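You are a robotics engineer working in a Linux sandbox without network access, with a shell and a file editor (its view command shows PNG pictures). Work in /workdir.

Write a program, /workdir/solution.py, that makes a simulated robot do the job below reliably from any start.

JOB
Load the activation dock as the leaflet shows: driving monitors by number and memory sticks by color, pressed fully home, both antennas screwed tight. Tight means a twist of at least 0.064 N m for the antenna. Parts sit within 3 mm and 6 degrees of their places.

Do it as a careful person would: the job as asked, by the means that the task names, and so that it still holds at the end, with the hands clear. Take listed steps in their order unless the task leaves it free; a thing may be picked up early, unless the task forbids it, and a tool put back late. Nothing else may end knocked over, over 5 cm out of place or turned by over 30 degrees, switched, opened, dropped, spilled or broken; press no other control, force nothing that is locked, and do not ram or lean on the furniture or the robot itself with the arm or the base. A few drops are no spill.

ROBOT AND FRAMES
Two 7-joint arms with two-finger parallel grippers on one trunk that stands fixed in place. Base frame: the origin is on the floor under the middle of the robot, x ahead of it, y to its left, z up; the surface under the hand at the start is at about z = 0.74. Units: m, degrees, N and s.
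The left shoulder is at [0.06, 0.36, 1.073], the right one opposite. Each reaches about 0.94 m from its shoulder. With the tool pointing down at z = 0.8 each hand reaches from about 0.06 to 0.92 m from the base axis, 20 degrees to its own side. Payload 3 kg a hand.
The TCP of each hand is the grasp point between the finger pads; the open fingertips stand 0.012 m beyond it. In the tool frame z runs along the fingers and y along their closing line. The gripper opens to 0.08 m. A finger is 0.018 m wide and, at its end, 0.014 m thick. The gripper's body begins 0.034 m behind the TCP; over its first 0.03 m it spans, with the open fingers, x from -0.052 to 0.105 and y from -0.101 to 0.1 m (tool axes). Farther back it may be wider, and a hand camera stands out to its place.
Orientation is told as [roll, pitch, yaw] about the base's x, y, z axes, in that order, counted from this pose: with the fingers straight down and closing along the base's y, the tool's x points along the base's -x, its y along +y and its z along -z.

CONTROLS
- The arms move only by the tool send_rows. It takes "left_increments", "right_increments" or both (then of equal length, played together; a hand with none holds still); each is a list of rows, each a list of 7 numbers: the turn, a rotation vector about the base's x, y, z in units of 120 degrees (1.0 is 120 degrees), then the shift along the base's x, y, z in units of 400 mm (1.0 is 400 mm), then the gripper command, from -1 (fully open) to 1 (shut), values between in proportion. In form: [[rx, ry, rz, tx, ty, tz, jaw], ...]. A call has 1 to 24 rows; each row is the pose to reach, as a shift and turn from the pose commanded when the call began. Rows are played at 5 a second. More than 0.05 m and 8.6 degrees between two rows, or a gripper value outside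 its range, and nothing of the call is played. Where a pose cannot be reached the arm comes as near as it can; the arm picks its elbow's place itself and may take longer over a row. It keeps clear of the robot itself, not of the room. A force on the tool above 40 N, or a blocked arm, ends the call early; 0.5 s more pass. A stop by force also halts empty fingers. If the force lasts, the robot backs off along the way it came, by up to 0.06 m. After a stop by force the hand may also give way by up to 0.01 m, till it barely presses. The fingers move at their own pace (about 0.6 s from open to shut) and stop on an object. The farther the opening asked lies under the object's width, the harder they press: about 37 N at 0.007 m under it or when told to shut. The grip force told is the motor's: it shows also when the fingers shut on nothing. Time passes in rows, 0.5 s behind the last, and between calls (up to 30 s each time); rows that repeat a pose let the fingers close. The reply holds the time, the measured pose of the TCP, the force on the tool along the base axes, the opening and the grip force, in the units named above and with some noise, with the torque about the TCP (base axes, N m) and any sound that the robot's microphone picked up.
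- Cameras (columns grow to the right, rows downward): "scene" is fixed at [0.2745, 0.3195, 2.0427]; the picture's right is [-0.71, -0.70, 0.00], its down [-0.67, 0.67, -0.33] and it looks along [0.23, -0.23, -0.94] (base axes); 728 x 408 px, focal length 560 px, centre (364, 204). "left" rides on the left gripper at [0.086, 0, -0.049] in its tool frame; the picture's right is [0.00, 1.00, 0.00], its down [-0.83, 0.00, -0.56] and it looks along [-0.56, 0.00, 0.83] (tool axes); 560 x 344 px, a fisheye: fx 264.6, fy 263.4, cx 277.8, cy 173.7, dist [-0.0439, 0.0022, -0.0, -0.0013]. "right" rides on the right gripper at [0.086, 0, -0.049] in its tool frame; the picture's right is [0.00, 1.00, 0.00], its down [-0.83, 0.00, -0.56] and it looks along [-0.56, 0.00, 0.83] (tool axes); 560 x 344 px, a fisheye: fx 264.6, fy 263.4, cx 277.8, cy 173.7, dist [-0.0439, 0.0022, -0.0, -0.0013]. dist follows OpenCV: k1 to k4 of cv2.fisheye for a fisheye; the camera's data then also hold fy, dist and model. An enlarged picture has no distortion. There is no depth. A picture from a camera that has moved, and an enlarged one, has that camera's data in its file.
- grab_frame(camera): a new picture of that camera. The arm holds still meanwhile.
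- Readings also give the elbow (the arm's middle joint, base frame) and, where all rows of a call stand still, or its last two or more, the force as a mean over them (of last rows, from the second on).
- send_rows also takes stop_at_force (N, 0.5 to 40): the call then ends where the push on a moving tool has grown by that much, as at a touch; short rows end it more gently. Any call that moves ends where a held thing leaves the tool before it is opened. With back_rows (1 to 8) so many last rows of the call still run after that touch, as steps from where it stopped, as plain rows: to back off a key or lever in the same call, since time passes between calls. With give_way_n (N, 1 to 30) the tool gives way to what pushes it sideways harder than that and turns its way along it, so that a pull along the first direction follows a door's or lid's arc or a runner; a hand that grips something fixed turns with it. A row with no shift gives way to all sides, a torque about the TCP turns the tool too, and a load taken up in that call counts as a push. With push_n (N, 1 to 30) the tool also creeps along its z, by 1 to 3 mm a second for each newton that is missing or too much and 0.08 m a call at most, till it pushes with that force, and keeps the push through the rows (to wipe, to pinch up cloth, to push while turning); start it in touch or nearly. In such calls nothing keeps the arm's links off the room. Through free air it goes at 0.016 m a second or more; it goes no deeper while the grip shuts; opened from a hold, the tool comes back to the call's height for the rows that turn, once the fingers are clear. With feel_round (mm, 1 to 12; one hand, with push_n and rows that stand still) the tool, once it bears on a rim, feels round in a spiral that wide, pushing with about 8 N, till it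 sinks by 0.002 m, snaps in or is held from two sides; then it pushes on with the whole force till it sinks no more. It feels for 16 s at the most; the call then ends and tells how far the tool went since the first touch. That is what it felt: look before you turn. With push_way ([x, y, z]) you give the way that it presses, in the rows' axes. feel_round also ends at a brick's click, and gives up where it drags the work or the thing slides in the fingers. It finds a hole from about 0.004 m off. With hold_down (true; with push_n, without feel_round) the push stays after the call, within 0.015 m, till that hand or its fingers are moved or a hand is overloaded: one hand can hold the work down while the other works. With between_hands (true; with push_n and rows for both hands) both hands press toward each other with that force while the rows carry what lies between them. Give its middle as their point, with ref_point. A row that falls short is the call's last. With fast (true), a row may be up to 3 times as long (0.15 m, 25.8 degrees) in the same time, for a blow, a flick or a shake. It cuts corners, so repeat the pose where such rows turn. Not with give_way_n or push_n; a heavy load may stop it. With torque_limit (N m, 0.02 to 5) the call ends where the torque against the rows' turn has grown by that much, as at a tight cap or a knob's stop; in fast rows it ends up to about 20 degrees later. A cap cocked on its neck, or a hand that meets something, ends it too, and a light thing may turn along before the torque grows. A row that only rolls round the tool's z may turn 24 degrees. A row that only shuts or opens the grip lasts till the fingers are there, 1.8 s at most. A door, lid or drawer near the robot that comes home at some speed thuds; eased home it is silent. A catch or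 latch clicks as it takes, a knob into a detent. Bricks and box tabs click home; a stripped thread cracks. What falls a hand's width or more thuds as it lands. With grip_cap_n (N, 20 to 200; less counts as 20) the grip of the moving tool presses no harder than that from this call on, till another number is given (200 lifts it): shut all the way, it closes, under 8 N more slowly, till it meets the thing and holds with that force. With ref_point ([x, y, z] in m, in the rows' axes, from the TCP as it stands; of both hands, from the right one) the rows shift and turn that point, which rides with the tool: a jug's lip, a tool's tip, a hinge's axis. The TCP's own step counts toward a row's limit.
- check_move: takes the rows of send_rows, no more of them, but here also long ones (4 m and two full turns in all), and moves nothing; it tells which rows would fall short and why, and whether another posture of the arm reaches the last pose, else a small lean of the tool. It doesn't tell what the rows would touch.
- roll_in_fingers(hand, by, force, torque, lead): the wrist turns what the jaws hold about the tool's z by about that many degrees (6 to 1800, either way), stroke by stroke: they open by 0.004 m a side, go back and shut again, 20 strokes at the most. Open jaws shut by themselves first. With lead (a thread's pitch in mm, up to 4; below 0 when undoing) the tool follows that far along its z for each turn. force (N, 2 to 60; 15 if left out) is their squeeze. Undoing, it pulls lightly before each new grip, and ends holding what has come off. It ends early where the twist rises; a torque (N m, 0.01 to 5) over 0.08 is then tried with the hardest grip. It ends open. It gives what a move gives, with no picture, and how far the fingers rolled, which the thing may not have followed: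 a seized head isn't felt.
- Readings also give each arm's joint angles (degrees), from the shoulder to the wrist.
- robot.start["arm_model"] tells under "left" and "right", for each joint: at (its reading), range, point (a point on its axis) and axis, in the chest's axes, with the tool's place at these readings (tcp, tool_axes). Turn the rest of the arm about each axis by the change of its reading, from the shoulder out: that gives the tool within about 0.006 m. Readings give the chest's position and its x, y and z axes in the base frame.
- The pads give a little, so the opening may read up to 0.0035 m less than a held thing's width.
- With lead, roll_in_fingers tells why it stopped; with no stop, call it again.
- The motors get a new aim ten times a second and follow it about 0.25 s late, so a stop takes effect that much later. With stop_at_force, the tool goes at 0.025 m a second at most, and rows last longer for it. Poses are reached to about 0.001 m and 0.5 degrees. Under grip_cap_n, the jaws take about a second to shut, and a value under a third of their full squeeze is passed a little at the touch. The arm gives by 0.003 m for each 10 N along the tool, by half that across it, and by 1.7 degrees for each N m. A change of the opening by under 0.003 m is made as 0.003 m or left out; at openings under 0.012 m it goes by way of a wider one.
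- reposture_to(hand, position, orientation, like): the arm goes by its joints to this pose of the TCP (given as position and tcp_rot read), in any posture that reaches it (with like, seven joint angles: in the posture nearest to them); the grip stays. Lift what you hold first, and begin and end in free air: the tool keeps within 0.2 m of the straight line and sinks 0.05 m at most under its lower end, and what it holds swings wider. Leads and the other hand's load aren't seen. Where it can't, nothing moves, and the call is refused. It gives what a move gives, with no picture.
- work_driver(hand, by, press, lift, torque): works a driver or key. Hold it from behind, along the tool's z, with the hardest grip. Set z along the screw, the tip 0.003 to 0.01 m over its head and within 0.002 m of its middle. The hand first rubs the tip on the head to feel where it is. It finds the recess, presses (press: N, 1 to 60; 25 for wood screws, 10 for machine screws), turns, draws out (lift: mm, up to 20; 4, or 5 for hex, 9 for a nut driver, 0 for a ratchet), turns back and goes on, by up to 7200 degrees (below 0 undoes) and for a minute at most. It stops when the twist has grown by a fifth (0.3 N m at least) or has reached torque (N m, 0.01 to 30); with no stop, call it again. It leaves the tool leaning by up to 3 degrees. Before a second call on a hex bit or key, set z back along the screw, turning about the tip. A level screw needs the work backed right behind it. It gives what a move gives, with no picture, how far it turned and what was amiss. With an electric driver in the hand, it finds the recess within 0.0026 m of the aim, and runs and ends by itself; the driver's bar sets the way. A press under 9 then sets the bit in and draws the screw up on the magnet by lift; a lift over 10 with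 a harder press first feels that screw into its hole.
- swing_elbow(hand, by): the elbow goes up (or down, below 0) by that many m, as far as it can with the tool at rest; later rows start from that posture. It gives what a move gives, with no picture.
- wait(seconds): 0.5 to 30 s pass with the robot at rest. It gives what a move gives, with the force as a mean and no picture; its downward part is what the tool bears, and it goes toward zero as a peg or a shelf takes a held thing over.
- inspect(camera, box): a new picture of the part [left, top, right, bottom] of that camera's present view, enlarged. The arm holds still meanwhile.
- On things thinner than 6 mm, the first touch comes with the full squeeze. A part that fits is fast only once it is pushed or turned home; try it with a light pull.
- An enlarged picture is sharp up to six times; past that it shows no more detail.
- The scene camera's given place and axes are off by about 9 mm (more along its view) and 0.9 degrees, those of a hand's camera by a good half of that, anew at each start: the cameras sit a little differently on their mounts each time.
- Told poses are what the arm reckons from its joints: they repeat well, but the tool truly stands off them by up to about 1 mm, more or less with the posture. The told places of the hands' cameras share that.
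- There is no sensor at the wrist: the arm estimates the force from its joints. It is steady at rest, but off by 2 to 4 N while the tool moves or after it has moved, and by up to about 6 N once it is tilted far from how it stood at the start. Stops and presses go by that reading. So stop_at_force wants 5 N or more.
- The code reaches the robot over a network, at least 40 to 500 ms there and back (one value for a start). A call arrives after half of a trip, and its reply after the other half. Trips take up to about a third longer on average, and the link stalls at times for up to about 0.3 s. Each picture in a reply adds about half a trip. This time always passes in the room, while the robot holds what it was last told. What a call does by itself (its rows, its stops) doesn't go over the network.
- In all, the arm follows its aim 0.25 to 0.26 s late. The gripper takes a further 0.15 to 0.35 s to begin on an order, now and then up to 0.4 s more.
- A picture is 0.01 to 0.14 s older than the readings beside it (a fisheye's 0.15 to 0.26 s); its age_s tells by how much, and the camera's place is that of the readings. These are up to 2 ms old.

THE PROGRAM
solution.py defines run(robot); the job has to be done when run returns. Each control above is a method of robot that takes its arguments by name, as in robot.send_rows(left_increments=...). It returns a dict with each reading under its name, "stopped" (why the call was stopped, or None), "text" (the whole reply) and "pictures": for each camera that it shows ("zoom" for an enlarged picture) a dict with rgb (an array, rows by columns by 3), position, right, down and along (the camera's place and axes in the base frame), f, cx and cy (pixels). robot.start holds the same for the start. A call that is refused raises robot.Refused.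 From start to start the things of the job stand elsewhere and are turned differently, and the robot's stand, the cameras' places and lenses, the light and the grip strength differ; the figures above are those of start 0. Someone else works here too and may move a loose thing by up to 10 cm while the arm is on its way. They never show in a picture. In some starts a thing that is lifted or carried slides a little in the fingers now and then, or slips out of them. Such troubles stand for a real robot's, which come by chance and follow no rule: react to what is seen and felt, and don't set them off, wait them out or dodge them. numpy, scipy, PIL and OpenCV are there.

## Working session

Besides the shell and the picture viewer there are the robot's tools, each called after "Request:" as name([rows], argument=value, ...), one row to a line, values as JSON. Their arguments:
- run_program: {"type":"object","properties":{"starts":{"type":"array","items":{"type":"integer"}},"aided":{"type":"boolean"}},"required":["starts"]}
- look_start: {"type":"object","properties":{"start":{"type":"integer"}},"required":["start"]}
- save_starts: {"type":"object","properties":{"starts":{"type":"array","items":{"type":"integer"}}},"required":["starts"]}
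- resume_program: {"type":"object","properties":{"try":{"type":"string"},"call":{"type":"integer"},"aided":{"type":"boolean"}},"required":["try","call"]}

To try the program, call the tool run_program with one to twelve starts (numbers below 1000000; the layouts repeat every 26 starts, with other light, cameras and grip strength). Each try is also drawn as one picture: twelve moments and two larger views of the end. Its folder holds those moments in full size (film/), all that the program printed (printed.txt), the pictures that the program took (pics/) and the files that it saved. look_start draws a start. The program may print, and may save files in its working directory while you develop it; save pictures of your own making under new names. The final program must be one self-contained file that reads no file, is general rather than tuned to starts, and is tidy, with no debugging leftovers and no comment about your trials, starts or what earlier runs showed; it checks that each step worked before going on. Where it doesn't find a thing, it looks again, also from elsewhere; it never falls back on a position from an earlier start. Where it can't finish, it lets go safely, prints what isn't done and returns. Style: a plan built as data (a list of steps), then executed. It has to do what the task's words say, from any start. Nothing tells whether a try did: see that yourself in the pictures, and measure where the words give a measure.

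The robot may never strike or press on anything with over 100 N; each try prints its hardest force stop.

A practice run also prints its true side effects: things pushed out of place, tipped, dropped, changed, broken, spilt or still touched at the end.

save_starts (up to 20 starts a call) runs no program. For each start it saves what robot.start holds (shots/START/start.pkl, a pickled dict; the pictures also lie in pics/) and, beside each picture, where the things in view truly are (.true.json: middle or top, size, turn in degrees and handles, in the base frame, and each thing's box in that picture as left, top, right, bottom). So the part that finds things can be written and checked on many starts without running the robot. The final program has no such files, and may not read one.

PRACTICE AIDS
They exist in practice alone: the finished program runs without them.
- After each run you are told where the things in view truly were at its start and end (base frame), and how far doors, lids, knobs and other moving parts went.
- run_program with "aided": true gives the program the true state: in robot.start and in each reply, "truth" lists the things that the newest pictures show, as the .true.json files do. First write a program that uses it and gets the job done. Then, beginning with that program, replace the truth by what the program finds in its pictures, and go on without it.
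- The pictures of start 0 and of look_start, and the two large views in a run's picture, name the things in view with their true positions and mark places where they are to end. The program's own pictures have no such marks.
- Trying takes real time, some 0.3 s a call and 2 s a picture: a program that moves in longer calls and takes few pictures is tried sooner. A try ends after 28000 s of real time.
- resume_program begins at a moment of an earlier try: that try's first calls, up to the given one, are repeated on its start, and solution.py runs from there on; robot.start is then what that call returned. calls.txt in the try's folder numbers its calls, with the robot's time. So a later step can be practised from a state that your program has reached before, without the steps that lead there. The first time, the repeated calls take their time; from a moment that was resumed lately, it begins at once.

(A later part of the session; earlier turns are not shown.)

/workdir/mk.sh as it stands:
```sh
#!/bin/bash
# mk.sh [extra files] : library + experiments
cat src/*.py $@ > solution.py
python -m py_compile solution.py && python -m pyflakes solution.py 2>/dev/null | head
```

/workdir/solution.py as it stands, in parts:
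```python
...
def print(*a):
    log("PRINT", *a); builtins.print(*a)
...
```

```bash
cd /workdir && cat src/a_geom.py src/c_vision.py
```

```text
"""Load the activation dock: six driving monitors, two memory sticks, two antennas.

The hand cameras are calibrated on the dock. Every part is found by fitting its shape to
close-up pictures, and every grasp is chosen for reach and for clearance from all known things.
Lengths are in metres, angles in degrees, poses are 4 x 4 matrices in the base frame.
"""
import itertools
from dataclasses import dataclass, replace

import cv2
import numpy as np
from scipy.spatial import ConvexHull
from scipy.spatial.transform import Rotation


class Trouble(Exception):
    """A step did not work out; it may be tried again."""


class Lost(Trouble):
    """A thing is not where it was last seen."""


class Refusal(Trouble):
    """The robot did not take a call."""


class OutOfReach(Trouble):
    """An arm could not follow its rows."""


# ---------------------------------------------------------------- geometry

MM = 0.001
X, Y, Z = np.eye(3)


def unit(v):
    return v / np.maximum(np.linalg.norm(v, axis=-1, keepdims=True), 1e-12)


def turn(axis, degrees):
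    return Rotation.from_rotvec(unit(np.asarray(axis, float)) * np.radians(degrees)).as_matrix()


def pose(position=(0, 0, 0), rotation=np.eye(3)):
    result = np.eye(4)
    result[:3, :3], result[:3, 3] = rotation, position
    return result


def inverse(frame):
    return pose(-frame[:3, :3].T @ frame[:3, 3], frame[:3, :3].T)


def apply(frame, points):
    return np.asarray(points, float) @ frame[:3, :3].T + frame[:3, 3]


def shifted(frame, shift):
    return pose(frame[:3, 3] + shift, frame[:3, :3])


def turned(frame, axis, degrees, about=None):
    """The frame turned about a base-frame axis through its origin, or through `about`."""
    about = frame[:3, 3] if about is None else about
    rotation = turn(axis, degrees)
    return pose(about + rotation @ (frame[:3, 3] - about), rotation @ frame[:3, :3])


def nudged(frame, step):
    """The frame after a small shift (step[:3]) and turn (step[3:], radians) about its origin."""
    return pose(frame[:3, 3] + step[:3], Rotation.from_rotvec(step[3:]).as_matrix() @ frame[:3, :3])


def difference(frame, reference):
    """The step that nudges `reference` onto `frame`."""
    rotation = Rotation.from_matrix(frame[:3, :3] @ reference[:3, :3].T)
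    return np.r_[frame[:3, 3] - reference[:3, 3], rotation.as_rotvec()]


def gap(frame, reference):
    """Distance and angle between two poses."""
    step = difference(frame, reference)
    return np.linalg.norm(step[:3]), np.degrees(np.linalg.norm(step[3:]))


def angle_between(a, b):
    return np.degrees(np.arccos(np.clip(unit(a) @ unit(b), -1, 1)))


def heading(v):
    return np.degrees(np.arctan2(v[1], v[0]))


def wrapped(degrees):
    return (degrees + 180) % 360 - 180


def dot(a, b):
    return (a * b).sum(axis=-1, keepdims=True)


def facing(direction):
    """A rotation whose z lies along the direction."""
    along = unit(direction)
    across = unit(np.cross(along, np.eye(3)[np.argmin(np.abs(along))]))
    return np.array([across, np.cross(along, across), along]).T


def cube(centre, half):
    return centre + np.array(half) * np.array(list(itertools.product((-1, 1), repeat=3)))


def flat_pose(x, y, z, yaw):
    return pose((x, y, z), turn(Z, yaw))


def raised(frame, height):
    """The frame lifted to at least this height."""
    return shifted(frame, max(0, height - frame[2, 3]) * Z)


class Piece:
    """A convex solid: the hull of some corners (given in mm), rounded off by a radius."""

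    def __init__(self, corners, radius=0.0, colour=None):
        self.corners = np.array(corners, float) * MM
        self.radius = radius * MM
        self.colour = colour
        self.planes = np.unique(ConvexHull(self.corners).equations.round(7), axis=0)
        self.planes[:, 3] -= self.radius
        self.middle = self.corners.mean(axis=0)
        self.extremes = self.corners + self.radius * np.sign(self.corners - self.middle)
        self.size = np.linalg.norm(self.extremes - self.middle, axis=1).max()

    def distance(self, points):
        """How far each point lies outside (a lower bound; below 0 inside)."""
        return (points @ self.planes[:, :3].T + self.planes[:, 3]).max(axis=-1)

    def surface(self, spacing):
        """Points spread over the surface."""
        low, high = self.extremes.min(axis=0), self.extremes.max(axis=0)
        axes = [np.linspace(a, b, int(np.ceil((b - a) / spacing)) + 1) for a, b in zip(low, high)]
        points = np.stack(np.meshgrid(*axes), axis=-1).reshape(-1, 3)
        heights = points @ self.planes[:, :3].T + self.planes[:, 3]
        distance = heights.max(axis=1, keepdims=True)
        points = points - distance * self.planes[heights.argmax(axis=1), :3]
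        return points[np.abs(distance[:, 0]) < 0.5 * spacing]

    def crossing(self, eye, points, margin=0.0):
        """Where the rays from the eye to the points enter, in ray lengths; inf where they miss."""
        height = self.planes[:, :3] @ eye + self.planes[:, 3] - margin
        slope = (points - eye) @ self.planes[:, :3].T
        at = -height / np.where(np.abs(slope) < 1e-12, 1e-12, slope)
        enter = np.where(slope < 0, at, -np.inf).max(axis=1)
        leave = np.where(slope >= 0, at, np.inf).min(axis=1)
        return np.where((enter < leave) & (leave > 0), enter, np.inf)

    def outline(self, eye, spacing):
        """Points along the silhouette seen from the eye, with their outward normals."""
        local = (self.corners - eye) @ facing(self.middle - eye)
        flat = (1000 * local[:, :2] / local[:, 2:]).astype(np.float32)
        ring = self.corners[cv2.convexHull(flat, returnPoints=False)[:, 0]]
        points, normals = [np.empty((0, 3))], [np.empty((0, 3))]
        for a, b in zip(ring, np.roll(ring, -1, axis=0)):
            normal = np.cross(a - eye, b - eye)
            count = int(round(np.linalg.norm(normal) / np.linalg.norm(a - eye) / spacing))
            normal = unit(normal) * np.sign(normal @ (a - self.middle))
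            share = (np.arange(count)[:, None] + 0.5) / max(count, 1)
            points.append(a + share * (b - a) + self.radius * normal)
            normals.append(np.tile(normal, (count, 1)))
        return np.vstack(points), np.vstack(normals)


def block(xs, ys, zs, radius=0.0, colour=None):
    spans = [(low + radius, high - radius) for low, high in (xs, ys, zs)]
    return Piece(list(itertools.product(*spans)), radius, colour)


def lathe(levels, colour=None, sides=16):
    """A solid of revolution about z from (z, radius) pairs."""
    angles = np.arange(sides) * 2 * np.pi / sides
    return Piece([(r * np.cos(a), r * np.sin(a), z) for z, r in levels for a in angles], 0, colour)


# ---------------------------------------------------------------- pictures

# The told place of a hand camera in the tool frame (x right, y down, z along the view).
CAMERA = pose((0.086, 0, -0.0493), turn(Y, -34.23) @ turn(Z, 90))


def ramp(value, low, high):
    return np.clip((value - low) / (high - low), 0, 1)


def likeness(rgb, colour):
    """From 0 to 1, how well white-balanced pixels match a named colour."""
    shape = rgb.shape[:-1]
    hsv = cv2.cvtColor(np.ascontiguousarray(rgb, np.float32).reshape(-1, 1, 3), cv2.COLOR_RGB2HSV)
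    hue, saturation, value = (hsv[:, 0, channel].reshape(shape) for channel in range(3))
    if colour == "black":
        return ramp(value, 0.62, 0.22)
    if colour == "white":
        return ramp(rgb.min(axis=-1), 0.40, 1.0) * ramp(saturation, 0.30, 0.10)
    wanted, slack, least = COLOURS[colour]
    match = ramp(np.abs(wrapped(hue - wanted)), slack + 5, slack - 5) * ramp(value, 0.10, 0.22)
    match *= ramp(saturation, least - 0.12, least + 0.12)
    return match * ramp(saturation, 0.68, 0.56) if colour == "wood" else match


class View:
    """A white-balanced picture and the camera that took it."""

    def __init__(self, picture, opening=0.0):
        self.lens, self.opening = picture, opening
        axes = np.array([picture["right"], picture["down"], picture["along"]], float).T
        self.told = pose(picture["position"], Rotation.from_matrix(axes).as_matrix())
        self.raw = cv2.GaussianBlur(picture["rgb"].astype(np.float32), (0, 0), 0.8)
        self.adjust(180.0, np.eye(4))

    def adjust(self, white, mount, shift=np.zeros(3)):
        """Sets the white balance, the camera's error on its mount and the arm's own error."""
        self.image = self.raw / np.float32(white)
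        self.tool = shifted(self.told, shift) @ inverse(CAMERA)
        self.camera = shifted(self.told, shift) @ mount
        self.eye = self.camera[:3, 3]

    def pixels(self, points):
        return project(self.lens, apply(inverse(self.camera), points))

    def shows(self, points, border=2):
        height, width = self.image.shape[:2]
        pixels = self.pixels(points)
        inside = ((pixels >= border) & (pixels < (width - border, height - border))).all(axis=-1)
        if self.lens.get("model") == "fisheye":
            inside &= np.linalg.norm(pixels - (width / 2, height / 2), axis=-1) < 0.48 * width
        return inside

    def colours(self, points):
        """The colours seen towards an (m, n, 3) array of points."""
        pixels = self.pixels(points).astype(np.float32)
        return cv2.remap(self.image, pixels, None, cv2.INTER_LINEAR, borderMode=cv2.BORDER_REPLICATE)

    def pixel_size(self, point):
        return np.linalg.norm(point - self.eye) / self.lens["f"]


def project(lens, local):
    """Pixels of points given in the camera's own frame."""
    if lens.get("model") == "fisheye":
        radius = np.maximum(np.hypot(local[..., 0], local[..., 1]), 1e-9)
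        theta = np.arctan2(radius, local[..., 2])
        bent = theta * (1 + sum(k * np.minimum(theta, 1.3) ** (2 * i + 2)
                                for i, k in enumerate(lens["dist"])))
        flat = local[..., :2] * (bent / radius)[..., None]
    else:
        flat = local[..., :2] / np.maximum(local[..., 2:], 1e-3)
    return flat * (lens["f"], lens.get("fy", lens["f"])) + (lens["cx"], lens["cy"])


def plane_grid(frame, half_x, half_y, spacing):
    """Points of the frame's xy plane, laid out like a picture with x to the right and y up."""
    xs = np.arange(-round(half_x / spacing), round(half_x / spacing) + 1) * spacing
    ys = np.arange(round(half_y / spacing), -round(half_y / spacing) - 1, -1) * spacing
    return apply(frame, np.stack(np.broadcast_arrays(xs[None, :], ys[:, None], 0.0), axis=-1))


def own_hand(view):
    """The parts of the gripper that stand in a hand camera's view."""
    fingers = [view.tool @ pose(rotation=turn(Z, yaw)) @ pose(view.opening / 2 * Y) for yaw in (0, 180)]
    return [(view.tool, PALM)] + [(frame, FINGER) for frame in fingers]


def hidden(eye, points, bodies, margin=0.0):
    """Which points lie behind one of the bodies, each a (pose, pieces) pair."""
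    mask = np.zeros(len(points), bool)
    rays = unit(points - eye)
    for frame, pieces in bodies:
        back = inverse(frame)
        for piece in pieces:
            towards = apply(frame, piece.middle) - eye
            near = rays @ towards > np.sqrt(max(0, towards @ towards - (piece.size + 2 * margin) ** 2))
            if near.any():
                mask[near] |= piece.crossing(apply(back, eye), apply(back, points[near]), margin) < 1
    return mask


def telling(view, points, colour, bodies, margin=1 * MM):
    """Which points the view shows, neither behind a known thing nor before one of that colour."""
    alike = [(frame, [piece for piece in pieces if piece.colour == colour]) for frame, pieces in bodies]
    seen = view.shows(points)
    seen[seen] = ~hidden(view.eye, points[seen], [*own_hand(view), *bodies], margin)
    seen[seen] = ~hidden(view.eye, 3 * points[seen] - 2 * view.eye, alike, 2 * margin)
    return seen


# ---------------------------------------------------------------- fitting shapes to edges

def silhouette(pieces, spacing=1.2 * MM):
    """An edge model: for an eye in the thing's frame, it yields (points, normals, colour)."""
    def edges(eye):
        for piece in pieces:
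            if piece.colour is None:
                continue
            points, normals = piece.outline(eye, spacing)
            keep = np.ones(len(points), bool)
            for other in pieces:
                if other is not piece:
                    at = other.crossing(eye, points + 0.4 * MM * normals)
                    keep &= np.isinf(at) if other.colour == piece.colour else at > 1
            yield points[keep], normals[keep], piece.colour
    return edges


def printed(marks, spacing=2.5 * MM, corner=2 * MM):
    """An edge model of flat polygons in the thing's xy plane."""
    samples = {}
    for corners, colour in marks:
        corners = np.c_[np.array(corners, float) * MM, np.zeros(len(corners))]
        for a, b in zip(corners, np.roll(corners, -1, axis=0)):
            length, way = np.linalg.norm(b - a), unit(b - a)
            along = np.linspace(corner, length - corner, max(2, int(length / spacing)))
            samples.setdefault(colour, []).extend((a + s * way, way) for s in along)
    samples = {colour: np.array(pairs) for colour, pairs in samples.items()}

    def edges(eye):
        for colour, pairs in samples.items():
            points, ways = pairs[:, 0], pairs[:, 1]
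            yield points, unit(np.cross(ways, eye - points)), colour
    return edges


DOCK_EDGES = printed(DOCK_MARKS)


def pad_edges(eye):
    """An edge model of the dark pads of the open fingers, in the tool frame."""
    points, normals = [], []
    for side in (-1, 1):
        for a, b, outward in (((10.55, 42, 8.06), (10.55, 47, 8.06), Z),
                              ((10.55, 48.14, 8.06), (10.75, 48.08, -7.25), Y),
                              ((10.75, 46.73, -7.25), (-5.6, 46.73, -7.25), Y),
                              ((-5.6, 42, -7.25), (-5.6, 45.7, -7.25), -Z)):
            a, b, outward = (np.array(v) * (MM, side * MM, MM) for v in (a, b, outward))
            normal = unit(np.cross(a - eye, b - eye))
            points.extend(np.linspace(a, b, 14)[1:-1])
            normals.extend([normal * np.sign(normal @ outward)] * 12)
    yield np.array(points), np.array(normals), "black"


def measure_edges(view, model, frame, reach, bodies=()):
    """Looks across the model's edges for where each colour ends.

    Returns the points and normals, how far out the edge was seen, and how clearly.
    """
    found = [np.empty((0, 8))]
    for points, normals, colour in model(apply(inverse(frame), view.eye)):
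        points, normals = apply(frame, points), normals @ frame[:3, :3].T
        keep = view.shows(points + reach * normals) & view.shows(points - reach * normals)
        if model is not pad_edges:
            keep &= telling(view, points, colour, bodies, np.clip(reach, 0.8 * MM, 1.5 * MM))
        points, normals = points[keep], normals[keep]
        if not len(points):
            continue
        step = max(0.7 * view.pixel_size(points.mean(axis=0)), reach / 20)
        count = int(np.ceil(reach / step)) + 4
        offsets = np.arange(-count, count + 1) * step
        strip = points[:, None] + offsets[None, :, None] * normals[:, None]
        aside = 1.5 * step * unit(np.cross(normals, points - view.eye))[:, None]
        profile = sum(view.colours(strip + k * aside) for k in (-1, 0, 1)) / 3
        drop = cv2.filter2D(likeness(profile, colour).astype(np.float32), -1,
                            np.float32([[1, 2.2, 2, 0, -2, -2.2, -1]]) / 5.2)
        peak = 4 + (drop * (1 - 0.4 * (offsets / offsets[-1]) ** 2))[:, 4:-4].argmax(axis=1)
        index = np.arange(len(peak))
        window = profile[index[:, None], peak[:, None] + np.arange(-4, 5)]
        contrast = unit(window[:, 0] - window[:, -1])
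        slope = np.maximum(-(np.diff(window, axis=1) * contrast[:, None]).sum(axis=2), 1e-6) ** 2
        fine = slope @ np.arange(-3.5, 4) / slope.sum(axis=1)
        found.append(np.c_[points, normals, offsets[peak] + fine * step,
                           ramp(drop[index, peak], 0.03, 0.18)])
    found = np.vstack(found)
    return found[:, :3], found[:, 3:6], found[:, 6], found[:, 7]


def robust_step(jacobian, offsets, weights, scale, stiffness, pull):
    """Least squares that shrugs off stray edges, with springs that pull the step towards `pull`."""
    step = np.zeros(jacobian.shape[1])
    for softness in (4, 2, 1, 1, 1):
        trust = weights / (1 + ((jacobian @ step - offsets) / (softness * scale)) ** 2) ** 2
        normal = jacobian.T @ (jacobian * trust[:, None]) + stiffness
        step = np.linalg.solve(normal, jacobian.T @ (trust * offsets) + stiffness @ pull)
    return step


def springs(firmness, axes=np.eye(3)):
    """Stiffness against three shifts and three turns along the given axes.

    A firmness of 1 holds as one edge point would (for turns, one that is 20 mm out).
    """
    rotation = np.kron(np.eye(2), axes)
    return rotation @ np.diag(np.array(firmness) * np.repeat([1, 0.02 ** 2], 3)) @ rotation.T


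FREE, FIXED = 0.02, 1e5
ON_A_LEVEL = springs([FREE, FREE, FIXED, FIXED, FIXED, FREE])
PLUMB = springs([FREE, FREE, FREE, FIXED, FIXED, FREE])
ANY_WAY = springs([FREE] * 6)


def fit(views, model, start, stiffness, reaches=(4, 2.5, 1.2, 0.7), bodies=()):
    """Fits a pose to the edges in the views; returns it and the share of edges that agree."""
    frame, agreement = start, 0.0
    for reach in np.array(reaches) * MM:
        measured = [measure_edges(view, model, frame, reach, bodies) for view in views]
        points, normals, offsets, weights = (np.concatenate(part) for part in zip(*measured))
        if len(points) < 10:
            return start, 0.0
        jacobian = np.c_[normals, np.cross(points - frame[:3, 3], normals)]
        step = robust_step(jacobian, offsets, weights, 0.3 * reach, stiffness,
                           difference(start, frame))
        frame = nudged(frame, step)
        agreement = np.mean(weights * (np.abs(jacobian @ step - offsets) < 0.5 * reach))
    return frame, agreement


# ---------------------------------------------------------------- the dock

def match_pattern(image, grid, pattern, half_sizes, yaws):
    """Slides and turns a pattern (1 mm a pixel, origin in the middle) over a picture of a plane.

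    Returns the best correlation and the pattern's pose there.
    """
    spacing = np.linalg.norm(grid[0, 1] - grid[0, 0])
    image = np.float32(image + 0.3 * (np.indices(image.shape).sum(axis=0) % 2))
    pattern = cv2.GaussianBlur(pattern, (0, 0), 0.8 * spacing / MM)
    best = (-1, None)
    for yaw in yaws:
        local = plane_grid(flat_pose(0, 0, 0, -yaw), *half_sizes, spacing)[..., :2] / MM
        template = cv2.remap(pattern, np.float32(local * (1, -1) + len(pattern) // 2), None,
                             cv2.INTER_LINEAR, borderMode=cv2.BORDER_REPLICATE)
        _, score, _, (column, row) = cv2.minMaxLoc(
            cv2.matchTemplate(image, template, cv2.TM_CCOEFF_NORMED))
        if score > best[0]:
            middle = grid[row + template.shape[0] // 2, column + template.shape[1] // 2]
            best = score, flat_pose(*middle, yaw + heading(grid[0, 1] - grid[0, 0]))
    return best


def drawn(polygons, background, size=441):
    """A pattern from (corners in mm, value) pairs."""
    pattern = np.full((size, size), background, np.float32)
    for corners, value in polygons:
        cv2.fillConvexPoly(pattern, np.int32(np.round(np.array(corners) * (1, -1) + size // 2)), value)
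    return pattern


def spot_dock(views):
    """The dock's rough pose by its pattern of sockets, and the view that shows it best."""
    grid = plane_grid(flat_pose(0.7, 0, TABLE + DOCK_HEIGHT, -90), 0.5, 0.35, 3 * MM)
    pattern = drawn([(corners, float(colour == "white")) for corners, colour in DOCK_MARKS[:12]], 0.5)
    matches = [(*match_pattern(view.colours(grid).mean(axis=2), grid, pattern, (0.111, 0.066),
                               range(-40, 41, 2)), view) for view in views]
    score, dock, view = max(matches, key=lambda match: match[0])
    if score < 0.5:
        raise Trouble("the dock is not in view")
    return dock, view


def dock_white(view, dock):
    """The raw colour of the white socket frames."""
    spots = [[(x + dx, y + dy, 0) for dx in (-18, -6, 6, 18) for dy in (-12, 12)]
             for x, y in SOCKETS.values()]
    pixels = view.pixels(apply(dock, np.array(spots) * MM)).astype(np.float32)
    return np.median(cv2.remap(view.raw, pixels, None, cv2.INTER_LINEAR).reshape(-1, 3), axis=0)


def fit_mount(dock_views, pad_view, dock, mount, white):
    """Fits the camera's mount and the dock's pose together; also gives the share that agrees."""
    stiffness = np.zeros((12, 12))
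    stiffness[:6, :6] = springs([FREE, FREE, 100, 1e4, 1e4, FREE])
    stiffness[6:, 6:] = ANY_WAY
    for reach in np.array([8, 6, 4, 2.5, 1.5, 1.2]) * MM:
        rows = []
        for view in (pad_view, *dock_views):
            view.adjust(white, mount)
            on_dock = view is not pad_view
            points, normals, offsets, weights = (
                measure_edges(view, DOCK_EDGES, dock, reach) if on_dock
                else measure_edges(view, pad_edges, view.tool, reach / 2))
            axes = view.camera[:3, :3]
            rows.append(np.c_[on_dock * np.c_[normals, np.cross(points - dock[:3, 3], normals)],
                              -normals @ axes, -np.cross(points - view.eye, normals) @ axes,
                              offsets, weights * (1 if on_dock else 10)])
        stacked = np.vstack(rows)
        level = flat_pose(*dock[:2, 3], TABLE + DOCK_HEIGHT, heading(dock[:3, 0]))
        step = robust_step(stacked[:, :12], stacked[:, 12], stacked[:, 13], 0.35 * reach, stiffness,
                           np.r_[difference(level, dock), np.zeros(6)])
        dock, mount = nudged(dock, step[:6]), mount @ nudged(np.eye(4), step[6:])
    shares = [np.average(np.abs(part[:, :12] @ step - part[:, 12]) < 0.6 * MM, weights=part[:, 13] + 0.1)
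              if len(part) else 0 for part in rows]
    return dock, mount, (np.mean(shares) + min(shares)) / 2


def calibrate(dock_views, pad_view):
    """The dock's pose, the camera's true mount and its white, by the first guess that works out."""
    rough, clearest = spot_dock(dock_views)
    slide = springs([FREE, FREE, 3, 300, 300, FREE])
    rough, _ = fit([clearest], DOCK_EDGES, rough, slide, (6, 3, 2))
    white = dock_white(clearest, rough)
    pad_view.adjust(white, np.eye(4))
    pads, _ = fit([pad_view], pad_edges, pad_view.tool, springs([FREE] * 3 + [30] * 3),
                  (12, 8, 5, 3, 1.5))
    guesses = [inverse(pad_view.told) @ pad_view.tool @ inverse(pads) @ pad_view.told, np.eye(4)]
    guesses += [pose(shift) for shift in (*np.eye(3) * 0.007, *np.eye(3) * -0.007, *cube(0, [0.006] * 3))]
    best = (None, None, 0)
    for mount in guesses:
        clearest.adjust(white, mount)
        seen = clearest.camera @ inverse(clearest.told) @ rough
        drop = (seen[2, 3] - TABLE - DOCK_HEIGHT) / (clearest.eye[2] - seen[2, 3])
        spot = seen[:3, 3] + drop * (seen[:3, 3] - clearest.eye)
        found = fit_mount(dock_views, pad_view, flat_pose(*spot, heading(seen[:3, 0])), mount, white)
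        best = max(best, found, key=lambda result: result[2])
        if best[2] > 0.85:
            break
    if best[2] < 0.72:
        raise Trouble("a hand camera could not be set by the dock")
    return *best[:2], white
```

```bash
cd /workdir && cat src/c_vision2.py
```

```text
# ---------------------------------------------------------------- finding things

def blend(views, points, colour, bodies):
    """How well an (m, n, 3) array of points matches the colour, averaged over the views."""
    total, count = 0.0, 0.2 * len(views)
    for view in views:
        seen = telling(view, points, colour, bodies)
        total, count = total + seen * likeness(view.colours(points), colour), count + seen
    return np.float32(1.2 * total / count)


def spot_leaflet(views, dock):
    """The leaflet's pose, by the bright edge along its foot."""
    grid = plane_grid(dock @ pose((0, 0.21, -DOCK_HEIGHT)), 0.45, 0.13, 3 * MM)
    image = blend(views, grid, "white", [(dock, DOCK_SHAPE)])
    edge = ramp(cv2.filter2D(image, -1, np.float32([[1], [0], [0], [0], [-1]])), 0.03, 0.15)
    score, leaflet = match_pattern(edge, grid, drawn([(rectangle(0, 0, 210, 5), 1.0)], 0, 521),
                                   (0.235, 0.018), range(-24, 25))
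    if score < 0.5:
        return None
    sheet = plane_grid(leaflet @ pose((0, 0.035, 0.048), turn(X, 54)), 0.33, 0.045, 3 * MM)
    rise = np.gradient(np.median(blend(views, sheet, "white", [(dock, DOCK_SHAPE)]), axis=0))
    return leaflet @ pose((np.argmax(rise[:-140] - rise[140:]) - 40) * 3 * MM * X)


def spot_holder(views, dock, sign):
    """The pose of the wooden holder to the left (sign 1) or right of the dock."""
    grid = plane_grid(dock @ pose((-0.26 * sign, 0, HOLDER_HEIGHT - DOCK_HEIGHT)), 0.25, 0.30, 4 * MM)
    solid = [(dock, DOCK_SHAPE)]
    score, holder = match_pattern(blend(views, grid, "wood", solid), grid,
                                  drawn([(rectangle(0, 0, 53, 90), 1.0)], 0), (0.07, 0.107),
                                  range(-90, 90, 3))
    if score < 0.5:
        return None
    return fit(views, silhouette(HOLDER_SHAPE, 4 * MM), shifted(holder, -HOLDER_HEIGHT / 2 * Z),
               ON_A_LEVEL, (8, 5, 3), solid)[0]


def inside(points, bodies, margin=0.0):
    """Which points lie in one of the bodies, or within the margin of it."""
    mask = np.zeros(points.shape[:-1], bool)
    for frame, pieces in bodies:
        local = apply(inverse(frame), points)
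        for piece in pieces:
            near = np.linalg.norm(local - piece.middle, axis=-1) < piece.size + 2 * margin
            mask[near] |= piece.distance(local[near]) < margin
    return mask


def likely_places(views, dock, colour, bodies, count):
    """Where over the table all views show a small lump of the colour, likeliest first."""
    grid = np.array([plane_grid(dock @ pose((0.02, -0.01, level * MM - DOCK_HEIGHT)), 0.38, 0.25, 5 * MM)
                     for level in (6, 16, 28, 40, 52, 64)])
    levels = [blend(views, level, colour, bodies) for level in grid]
    share = np.array([cv2.morphologyEx(level, cv2.MORPH_TOPHAT, np.ones((13, 13))) for level in levels])
    if colour == "black":
        share = np.array([cv2.morphologyEx(level, cv2.MORPH_TOPHAT, np.ones((6, 6))) for level in share])
    share *= ~inside(grid, bodies, 3 * MM)
    for _ in range(count):
        best = np.unravel_index(share.argmax(), share.shape)
        if share[best] < 0.15:
            return
        yield grid[best]
        share[np.linalg.norm((grid - grid[best])[..., :2], axis=-1) < 0.035] = 0


def centre_of(views, rough, colour, bodies):
    """The middle of the coloured lump next to a rough place."""
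    steps = np.arange(-10, 11) * 3 * MM
    points = rough + np.stack(np.meshgrid(steps, steps, steps), axis=-1).reshape(21, -1, 3)
    share = blend(views, points, colour, bodies)
    share *= (points[..., 2] > TABLE) & ~inside(points, bodies)
    weights = np.maximum(share - 0.7 * share.max(), 0) + 1e-9
    return np.average(points.reshape(-1, 3), axis=0, weights=weights.ravel())


class Patch:
    """The piece of a view round a point, for scoring filled silhouettes."""

    HALF, SPACING = 30, 1.6 * MM

    def __init__(self, view, centre, pieces, bodies):
        self.camera = pose(view.eye, facing(centre - view.eye))
        self.focal = np.linalg.norm(centre - view.eye) / self.SPACING
        self.pieces = pieces
        half = self.HALF * self.SPACING
        grid = plane_grid(pose(centre, self.camera[:3, :3]), half, half, self.SPACING)[::-1]
        nearer = grid + 0.02 * unit(view.eye - grid)
        gains = [np.zeros(grid.shape[:2])] * (len(pieces) + 1)
        for index, piece in enumerate(pieces):
            if piece.colour:
                match = np.float32(likeness(view.colours(grid), piece.colour))
                if piece.colour != "black":
                    match = cv2.morphologyEx(match, cv2.MORPH_CLOSE, np.ones((5, 5)))
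                gains[index + 1] = telling(view, nearer, piece.colour, bodies) * (match - 0.4)
        self.gains = np.array(gains)
        self.worth = np.mean(self.gains[1, 15:-15, 15:-15] != 0) ** 3 / self.focal

    def scores(self, frames, floor):
        """For each pose, how far the pixels of its silhouette above the floor bear it out."""
        pixels = []
        for piece in self.pieces:
            corners = np.einsum("nij,kj->nki", frames[:, :3, :3], piece.extremes) + frames[:, None, :3, 3]
            corners[..., 2] = np.maximum(corners[..., 2], floor)
            local = apply(inverse(self.camera), corners)
            pixels.append(np.int32(16 * (local[..., :2] / local[..., 2:] * self.focal + self.HALF)))
        eye_heights = ((self.camera[:3, 3] - frames[:, :3, 3]) * frames[:, :3, 2]).sum(axis=1)
        spans = np.array([(p.extremes[:, 2].min(), p.extremes[:, 2].max()) for p in self.pieces])
        result = np.zeros(len(frames))
        for number, height in enumerate(eye_heights):
            labels = np.zeros(self.gains.shape[1:], np.uint8)
            for index in np.argsort(-np.abs(spans - height).sum(axis=1)):
                cv2.fillConvexPoly(labels, cv2.convexHull(pixels[index][number]), int(index) + 1, shift=4)
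            result[number] = np.take_along_axis(self.gains, labels[None], 0).sum()
        return result


def attitudes(round_part):
    """Rotations that cover every way a part may lie; its half turn is left open."""
    for lean in (0, 30, 60, 90, 120, 150, 180):
        for azimuth in range(0, 360 if 0 < lean < 180 else 180, 20):
            for spin in range(0, 180 if 0 < lean < 180 and not round_part else 1, 30):
                yield turn(Z, azimuth) @ turn(X, lean) @ turn(Z, spin)


def squared(frame, round_part, within):
    """The frame with its steepest axis set plumb (a round part's axis: plumb or level), if near."""
    axis = frame[:3, 2] if round_part else frame[:3, np.abs(frame[2, :3]).argmax()]
    aim = unit(axis * (1, 1, 0)) if round_part and abs(axis[2]) < 0.7 else Z * np.sign(axis[2])
    off = angle_between(axis, aim)
    return turned(frame, np.cross(axis, aim), off) if off < within else frame


def refine(views, start, part, bodies):
    """A part's pose fitted to close views, resting squarely if the edges allow; and the agreement."""
    reaches = (5, 4, 3, 2, 1.2, 0.8)
    free, agreement = fit(views, silhouette(part.shape), start, ANY_WAY, reaches, bodies)
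    square = fit(views, silhouette(part.shape), squared(free, part.round, 20), PLUMB, reaches, bodies)
    slight = gap(square[0], free)[1] < 12
    return square if square[1] > agreement - (0.2 if slight else 0.06) else (free, agreement)


def search(views, rough, part, bodies):
    """The pose of a part near a rough place, with the share of its edges that agree."""
    shape, round_part = part.shape, part.round
    centre = centre_of(views, rough, shape[0].colour, bodies)
    column = np.array([(*centre[:2], z) for z in np.arange(TABLE, centre[2], MM)] + [(*centre[:2], TABLE)])
    floor = max([TABLE, *column[inside(column, bodies), 2]])
    patches = sorted((Patch(view, centre, shape, bodies) for view in views), key=lambda p: -p.worth)[:5]

    def scores(frames):
        return sum(patch.scores(np.array(frames), floor) for patch in patches)

    frames = [pose(centre - rotation @ shape[0].middle, rotation) for rotation in attitudes(round_part)]
    ranked = [frames[index] for index in np.argsort(-scores(frames))]
    seeds = [next(frame for frame in ranked if frame[2, 2] > 0.99)]
    for frame in ranked:
        if len(seeds) < 5 and all(angle_between(frame[:3, 2], seed[:3, 2]) > 45 for seed in seeds):
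            seeds.append(frame)
    found = []
    for frame in seeds:
        for size in (4, 4, 4, 2, 2):
            steps = np.diag([MM] * 3 + [0.04] * 3) * size
            tries = [frame] + [nudged(frame, step) for step in (*steps, *-steps)]
            frame = tries[scores(tries).argmax()]
        for start, stiffness in ((frame, ANY_WAY), (squared(frame, round_part, 25), PLUMB)):
            fitted, agreement = fit(views, silhouette(shape), start, stiffness, (4, 3, 2, 1.5), bodies)
            found.append((scores([fitted])[0], agreement, fitted))
    best = max(1, *(area for area, _, _ in found))
    _, agreement, frame = max(found, key=lambda entry: entry[0] / best + entry[1])
    return frame, agreement


# The centre lines of the printed digits, in mm on a monitor's top face.
DIGITS = {
    1: [(-4, 4.2), (0.3, 6.8), (0.3, -6.5), (-4, -6.5), (4.3, -6.5)],
    2: [(-4, 3.6), (-2.8, 6), (-0.2, 6.8), (2.6, 5.8), (3.5, 3.2), (2, 0.5), (-2.5, -3.3),
        (-4, -6.4), (4, -6.4)],
    3: [(-4, 4.2), (-2.5, 6.3), (0, 6.8), (2.6, 5.8), (3.3, 3.4), (2, 0.9), (-0.8, 0.2),
        (2.4, -0.5), (3.8, -3.2), (2.7, -5.9), (0, -6.7), (-2.8, -6), (-4.2, -3.8)],
    4: [(4.8, -3.4), (-4.6, -3.4), (1.6, 6.6), (2.4, 6.6), (2.4, -6.6)],
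    5: [(3.8, 6.6), (-3.2, 6.6), (-3.7, 0.3), (-1.5, 1.6), (0.7, 1.8), (3.2, 0.4), (3.9, -2.5),
        (2.8, -5.6), (0, -6.7), (-2.6, -6), (-4, -4)],
    6: [(3.4, 4.8), (2.2, 6.4), (0, 6.8), (-2.6, 5.3), (-3.8, 1), (-3.6, -3.2), (-2.3, -5.9),
        (0.2, -6.7), (2.8, -5.6), (3.8, -2.6), (2.9, 0.4), (0.5, 1.4), (-1.8, 0.7), (-3.6, -1.5)],
}


def read_number(views, frame):
    """The number on an upright monitor (None if unclear), and its pose with the number upright."""
    readings = []
    for view, half_turn in itertools.product(views, (0, 180)):
        candidate = frame @ pose(rotation=turn(Z, half_turn))
        rgb = view.colours(plane_grid(candidate @ pose(0.02 * Z), 0.0105, 0.0115, 0.25 * MM))
        ink = np.float32(np.linalg.norm(rgb - np.median(rgb, axis=(0, 1)), axis=-1))
        for number, line in DIGITS.items():
            template = np.zeros((73, 61), np.float32)
            cv2.polylines(template, [np.int32(np.round(np.array(line) * (4, -4) + (30, 36)))], False, 1, 10)
            score = cv2.matchTemplate(ink, cv2.GaussianBlur(template, (0, 0), 1), cv2.TM_CCOEFF_NORMED)
            readings.append((score.max(), number, candidate))
    score, number, candidate = max(readings, key=lambda reading: reading[0])
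    return (number if score > 0.72 else None), candidate


def plug_clarity(view, frame, part, bodies):
    """How clearly the outline of a stick's metal plug shows, whatever lies behind it."""
    body, plug = part.shape
    eye = apply(inverse(frame), view.eye)
    points, normals = plug.outline(eye, 0.8 * MM)
    clear = np.isinf(body.crossing(eye, points, 1.5 * MM))
    points, normals = apply(frame, points[clear]), normals[clear] @ frame[:3, :3].T
    seen = view.shows(points) & ~hidden(view.eye, points, [*own_hand(view), *bodies])
    if seen.sum() < 10:
        return 0.0
    strip = points[seen, None] + np.arange(-5, 6)[None, :, None] * 0.4 * MM * normals[seen, None]
    profile = np.log(view.colours(strip) + 0.05)
    return np.percentile(np.linalg.norm(profile[:, 3:] - profile[:, :-3], axis=2).max(axis=1), 30)


def plug_end(views, frame, part, bodies):
    """A stick's pose with its plug at the right end; the coloured body alone does not tell."""
    flipped = turned(frame, frame[:3, 0], 180, apply(frame, part.shape[0].middle))
    low, high = sorted((frame, flipped), key=lambda candidate: -candidate[2, 2])
    if low[2, 2] > 0.9:
        return low
    clarity = [sum(plug_clarity(view, end, part, bodies) for view in views) for end in (low, high)]
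    return high if clarity[1] > clarity[0] else low


def is_still_there(views, part, bodies):
    """Whether wide views bear out the pose that a part was last known to have."""
    if part.pose is None:
        return False
    frame, agreement = fit(views, silhouette(part.shape[:1]), part.pose, ON_A_LEVEL, (3, 2, 1.5), bodies)
    return agreement > 0.33 and gap(frame, part.pose)[0] < 3 * MM


def is_buried(frame, part, bodies):
    """Whether a pose would put the middle of the part inside another thing."""
    return inside(apply(frame, [part.shape[0].middle]), bodies, -MM)[0]


def slid_pose(view, part, expected, ways, bodies):
    """The pose of a held part, which may have slid from the expected one along one of the ways."""
    model = silhouette(part.shape)

    def support(way, distance):
        _, normals, offsets, weights = measure_edges(view, model, shifted(expected, distance * way),
                                                     2.5 * MM, bodies)
        say = np.abs(normals @ way) + 0.02
        agree = weights * ramp(np.abs(offsets), 2 * MM, 0.5 * MM)
        return say @ agree / (say.sum() + 1) + 0.2 * (distance == 0)

    way, distance = max(itertools.product(ways, np.arange(0, 36, 1.5) * MM), key=lambda slide: support(*slide))
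    return fit([view], model, shifted(expected, distance * way), springs([1, 1, 1, FIXED, FIXED, FIXED]),
               (2.5, 1.5, 1, 0.7), bodies)[0]
```

```bash
cd /workdir && grep -n "make_plan\|\.seat\|antenna(\|monitor(\|stick(" *.py | grep -v "^solution.py" | cut -c1-160; ./mk.sh; awk 'length>105 {print FILENAME": "FNR": "length}' src/*.py; python - <<'E'
import re,ast
src=open('solution.py').read(); t=ast.parse(src)
names=set()
for n in ast.walk(t):
    if isinstance(n,(ast.FunctionDef,ast.ClassDef)): names.add(n.name)
for n in t.body:
    if isinstance(n,ast.Assign):
        for x in ast.walk(n.targets[0]):
            if isinstance(x,ast.Name): names.add(x.id)
for n in sorted(names):
    if len(re.findall(r'\b'+n+r'\b',src))<2: print("unused",n)
E
```

```text
body.py:2:_plan = make_plan
ex.py:7:    fake=Fake(); fake.start=start; plan=make_plan(); b=Bench(fake,[p for p,_ in plan])
ex.py:12:        p.pose=f; p.home=b.dock@pose((x*MM,y*MM,p.seat))
resume.py:9:    plan = make_plan(); b = Bench(fake, [p for p, _ in plan]); b.robot = robot
resume.py:18:        p.pose = f; p.home = b.dock @ pose((x * MM, y * MM, p.seat))
t14.py:17:        p=monitor(i+1,'red'); p.pose=flat_pose(*t['centre'],t['yaw'])@pose(rotation=turn(X,sgn*t['tilt'])); k=(i*sgn+(sgn<0)*5)%6+1
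t14.py:18:        p.home=dock@pose((*np.array(SOCKETS[k])*MM,p.seat)); parts.append(p)
t14.py:22:            p=stick('pink' if left else 'purple'); p.home=dock@pose((*np.array(PORTS['pink' if left else 'purple'])*MM,p.seat)); p.pose=flat_pose(*t['
t14.py:26:            p=antenna('antenna'); p.home=dock@pose((*np.array(STUDS['left' if left else 'right'])*MM,p.seat)); p.pose=flat_pose(*t['centre'],t['yaw'])
t25.py:19:    d=pickle.load(open(p,'rb')); part=next(q for q,_ in make_plan() if q.name==d['name'])
t33.py:3:    dock,fixed,others,p,fr=pickle.load(open(f,'rb')); q=monitor(1,'red') if p.number else antenna('a') if p.round else stick('pink'); q.home=p.home; q.
src/b_model.py: 122: 107
src/c_vision.py: 331: 106
src/c_vision2.py: 105: 106
src/c_vision2.py: 115: 106
src/c_vision2.py: 149: 107
src/c_vision2.py: 200: 108
src/c_vision2.py: 256: 111
src/d_arm.py: 164: 107
src/e_plan.py: 133: 112
src/e_plan.py: 158: 106
src/e_plan.py: 167: 106
src/e_plan.py: 188: 107
src/f_bench.py: 9: 109
src/f_bench.py: 11: 108
src/f_bench.py: 89: 107
src/g_job.py: 44: 106
src/g_job.py: 46: 115
src/g_job.py: 97: 106
src/g_job.py: 150: 107
src/g_job.py: 170: 113
src/g_job.py: 187: 108
src/g_job.py: 190: 107
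src/g_job.py: 192: 109
src/g_job.py: 195: 117
src/g_job.py: 200: 118
src/g_job.py: 310: 108
```

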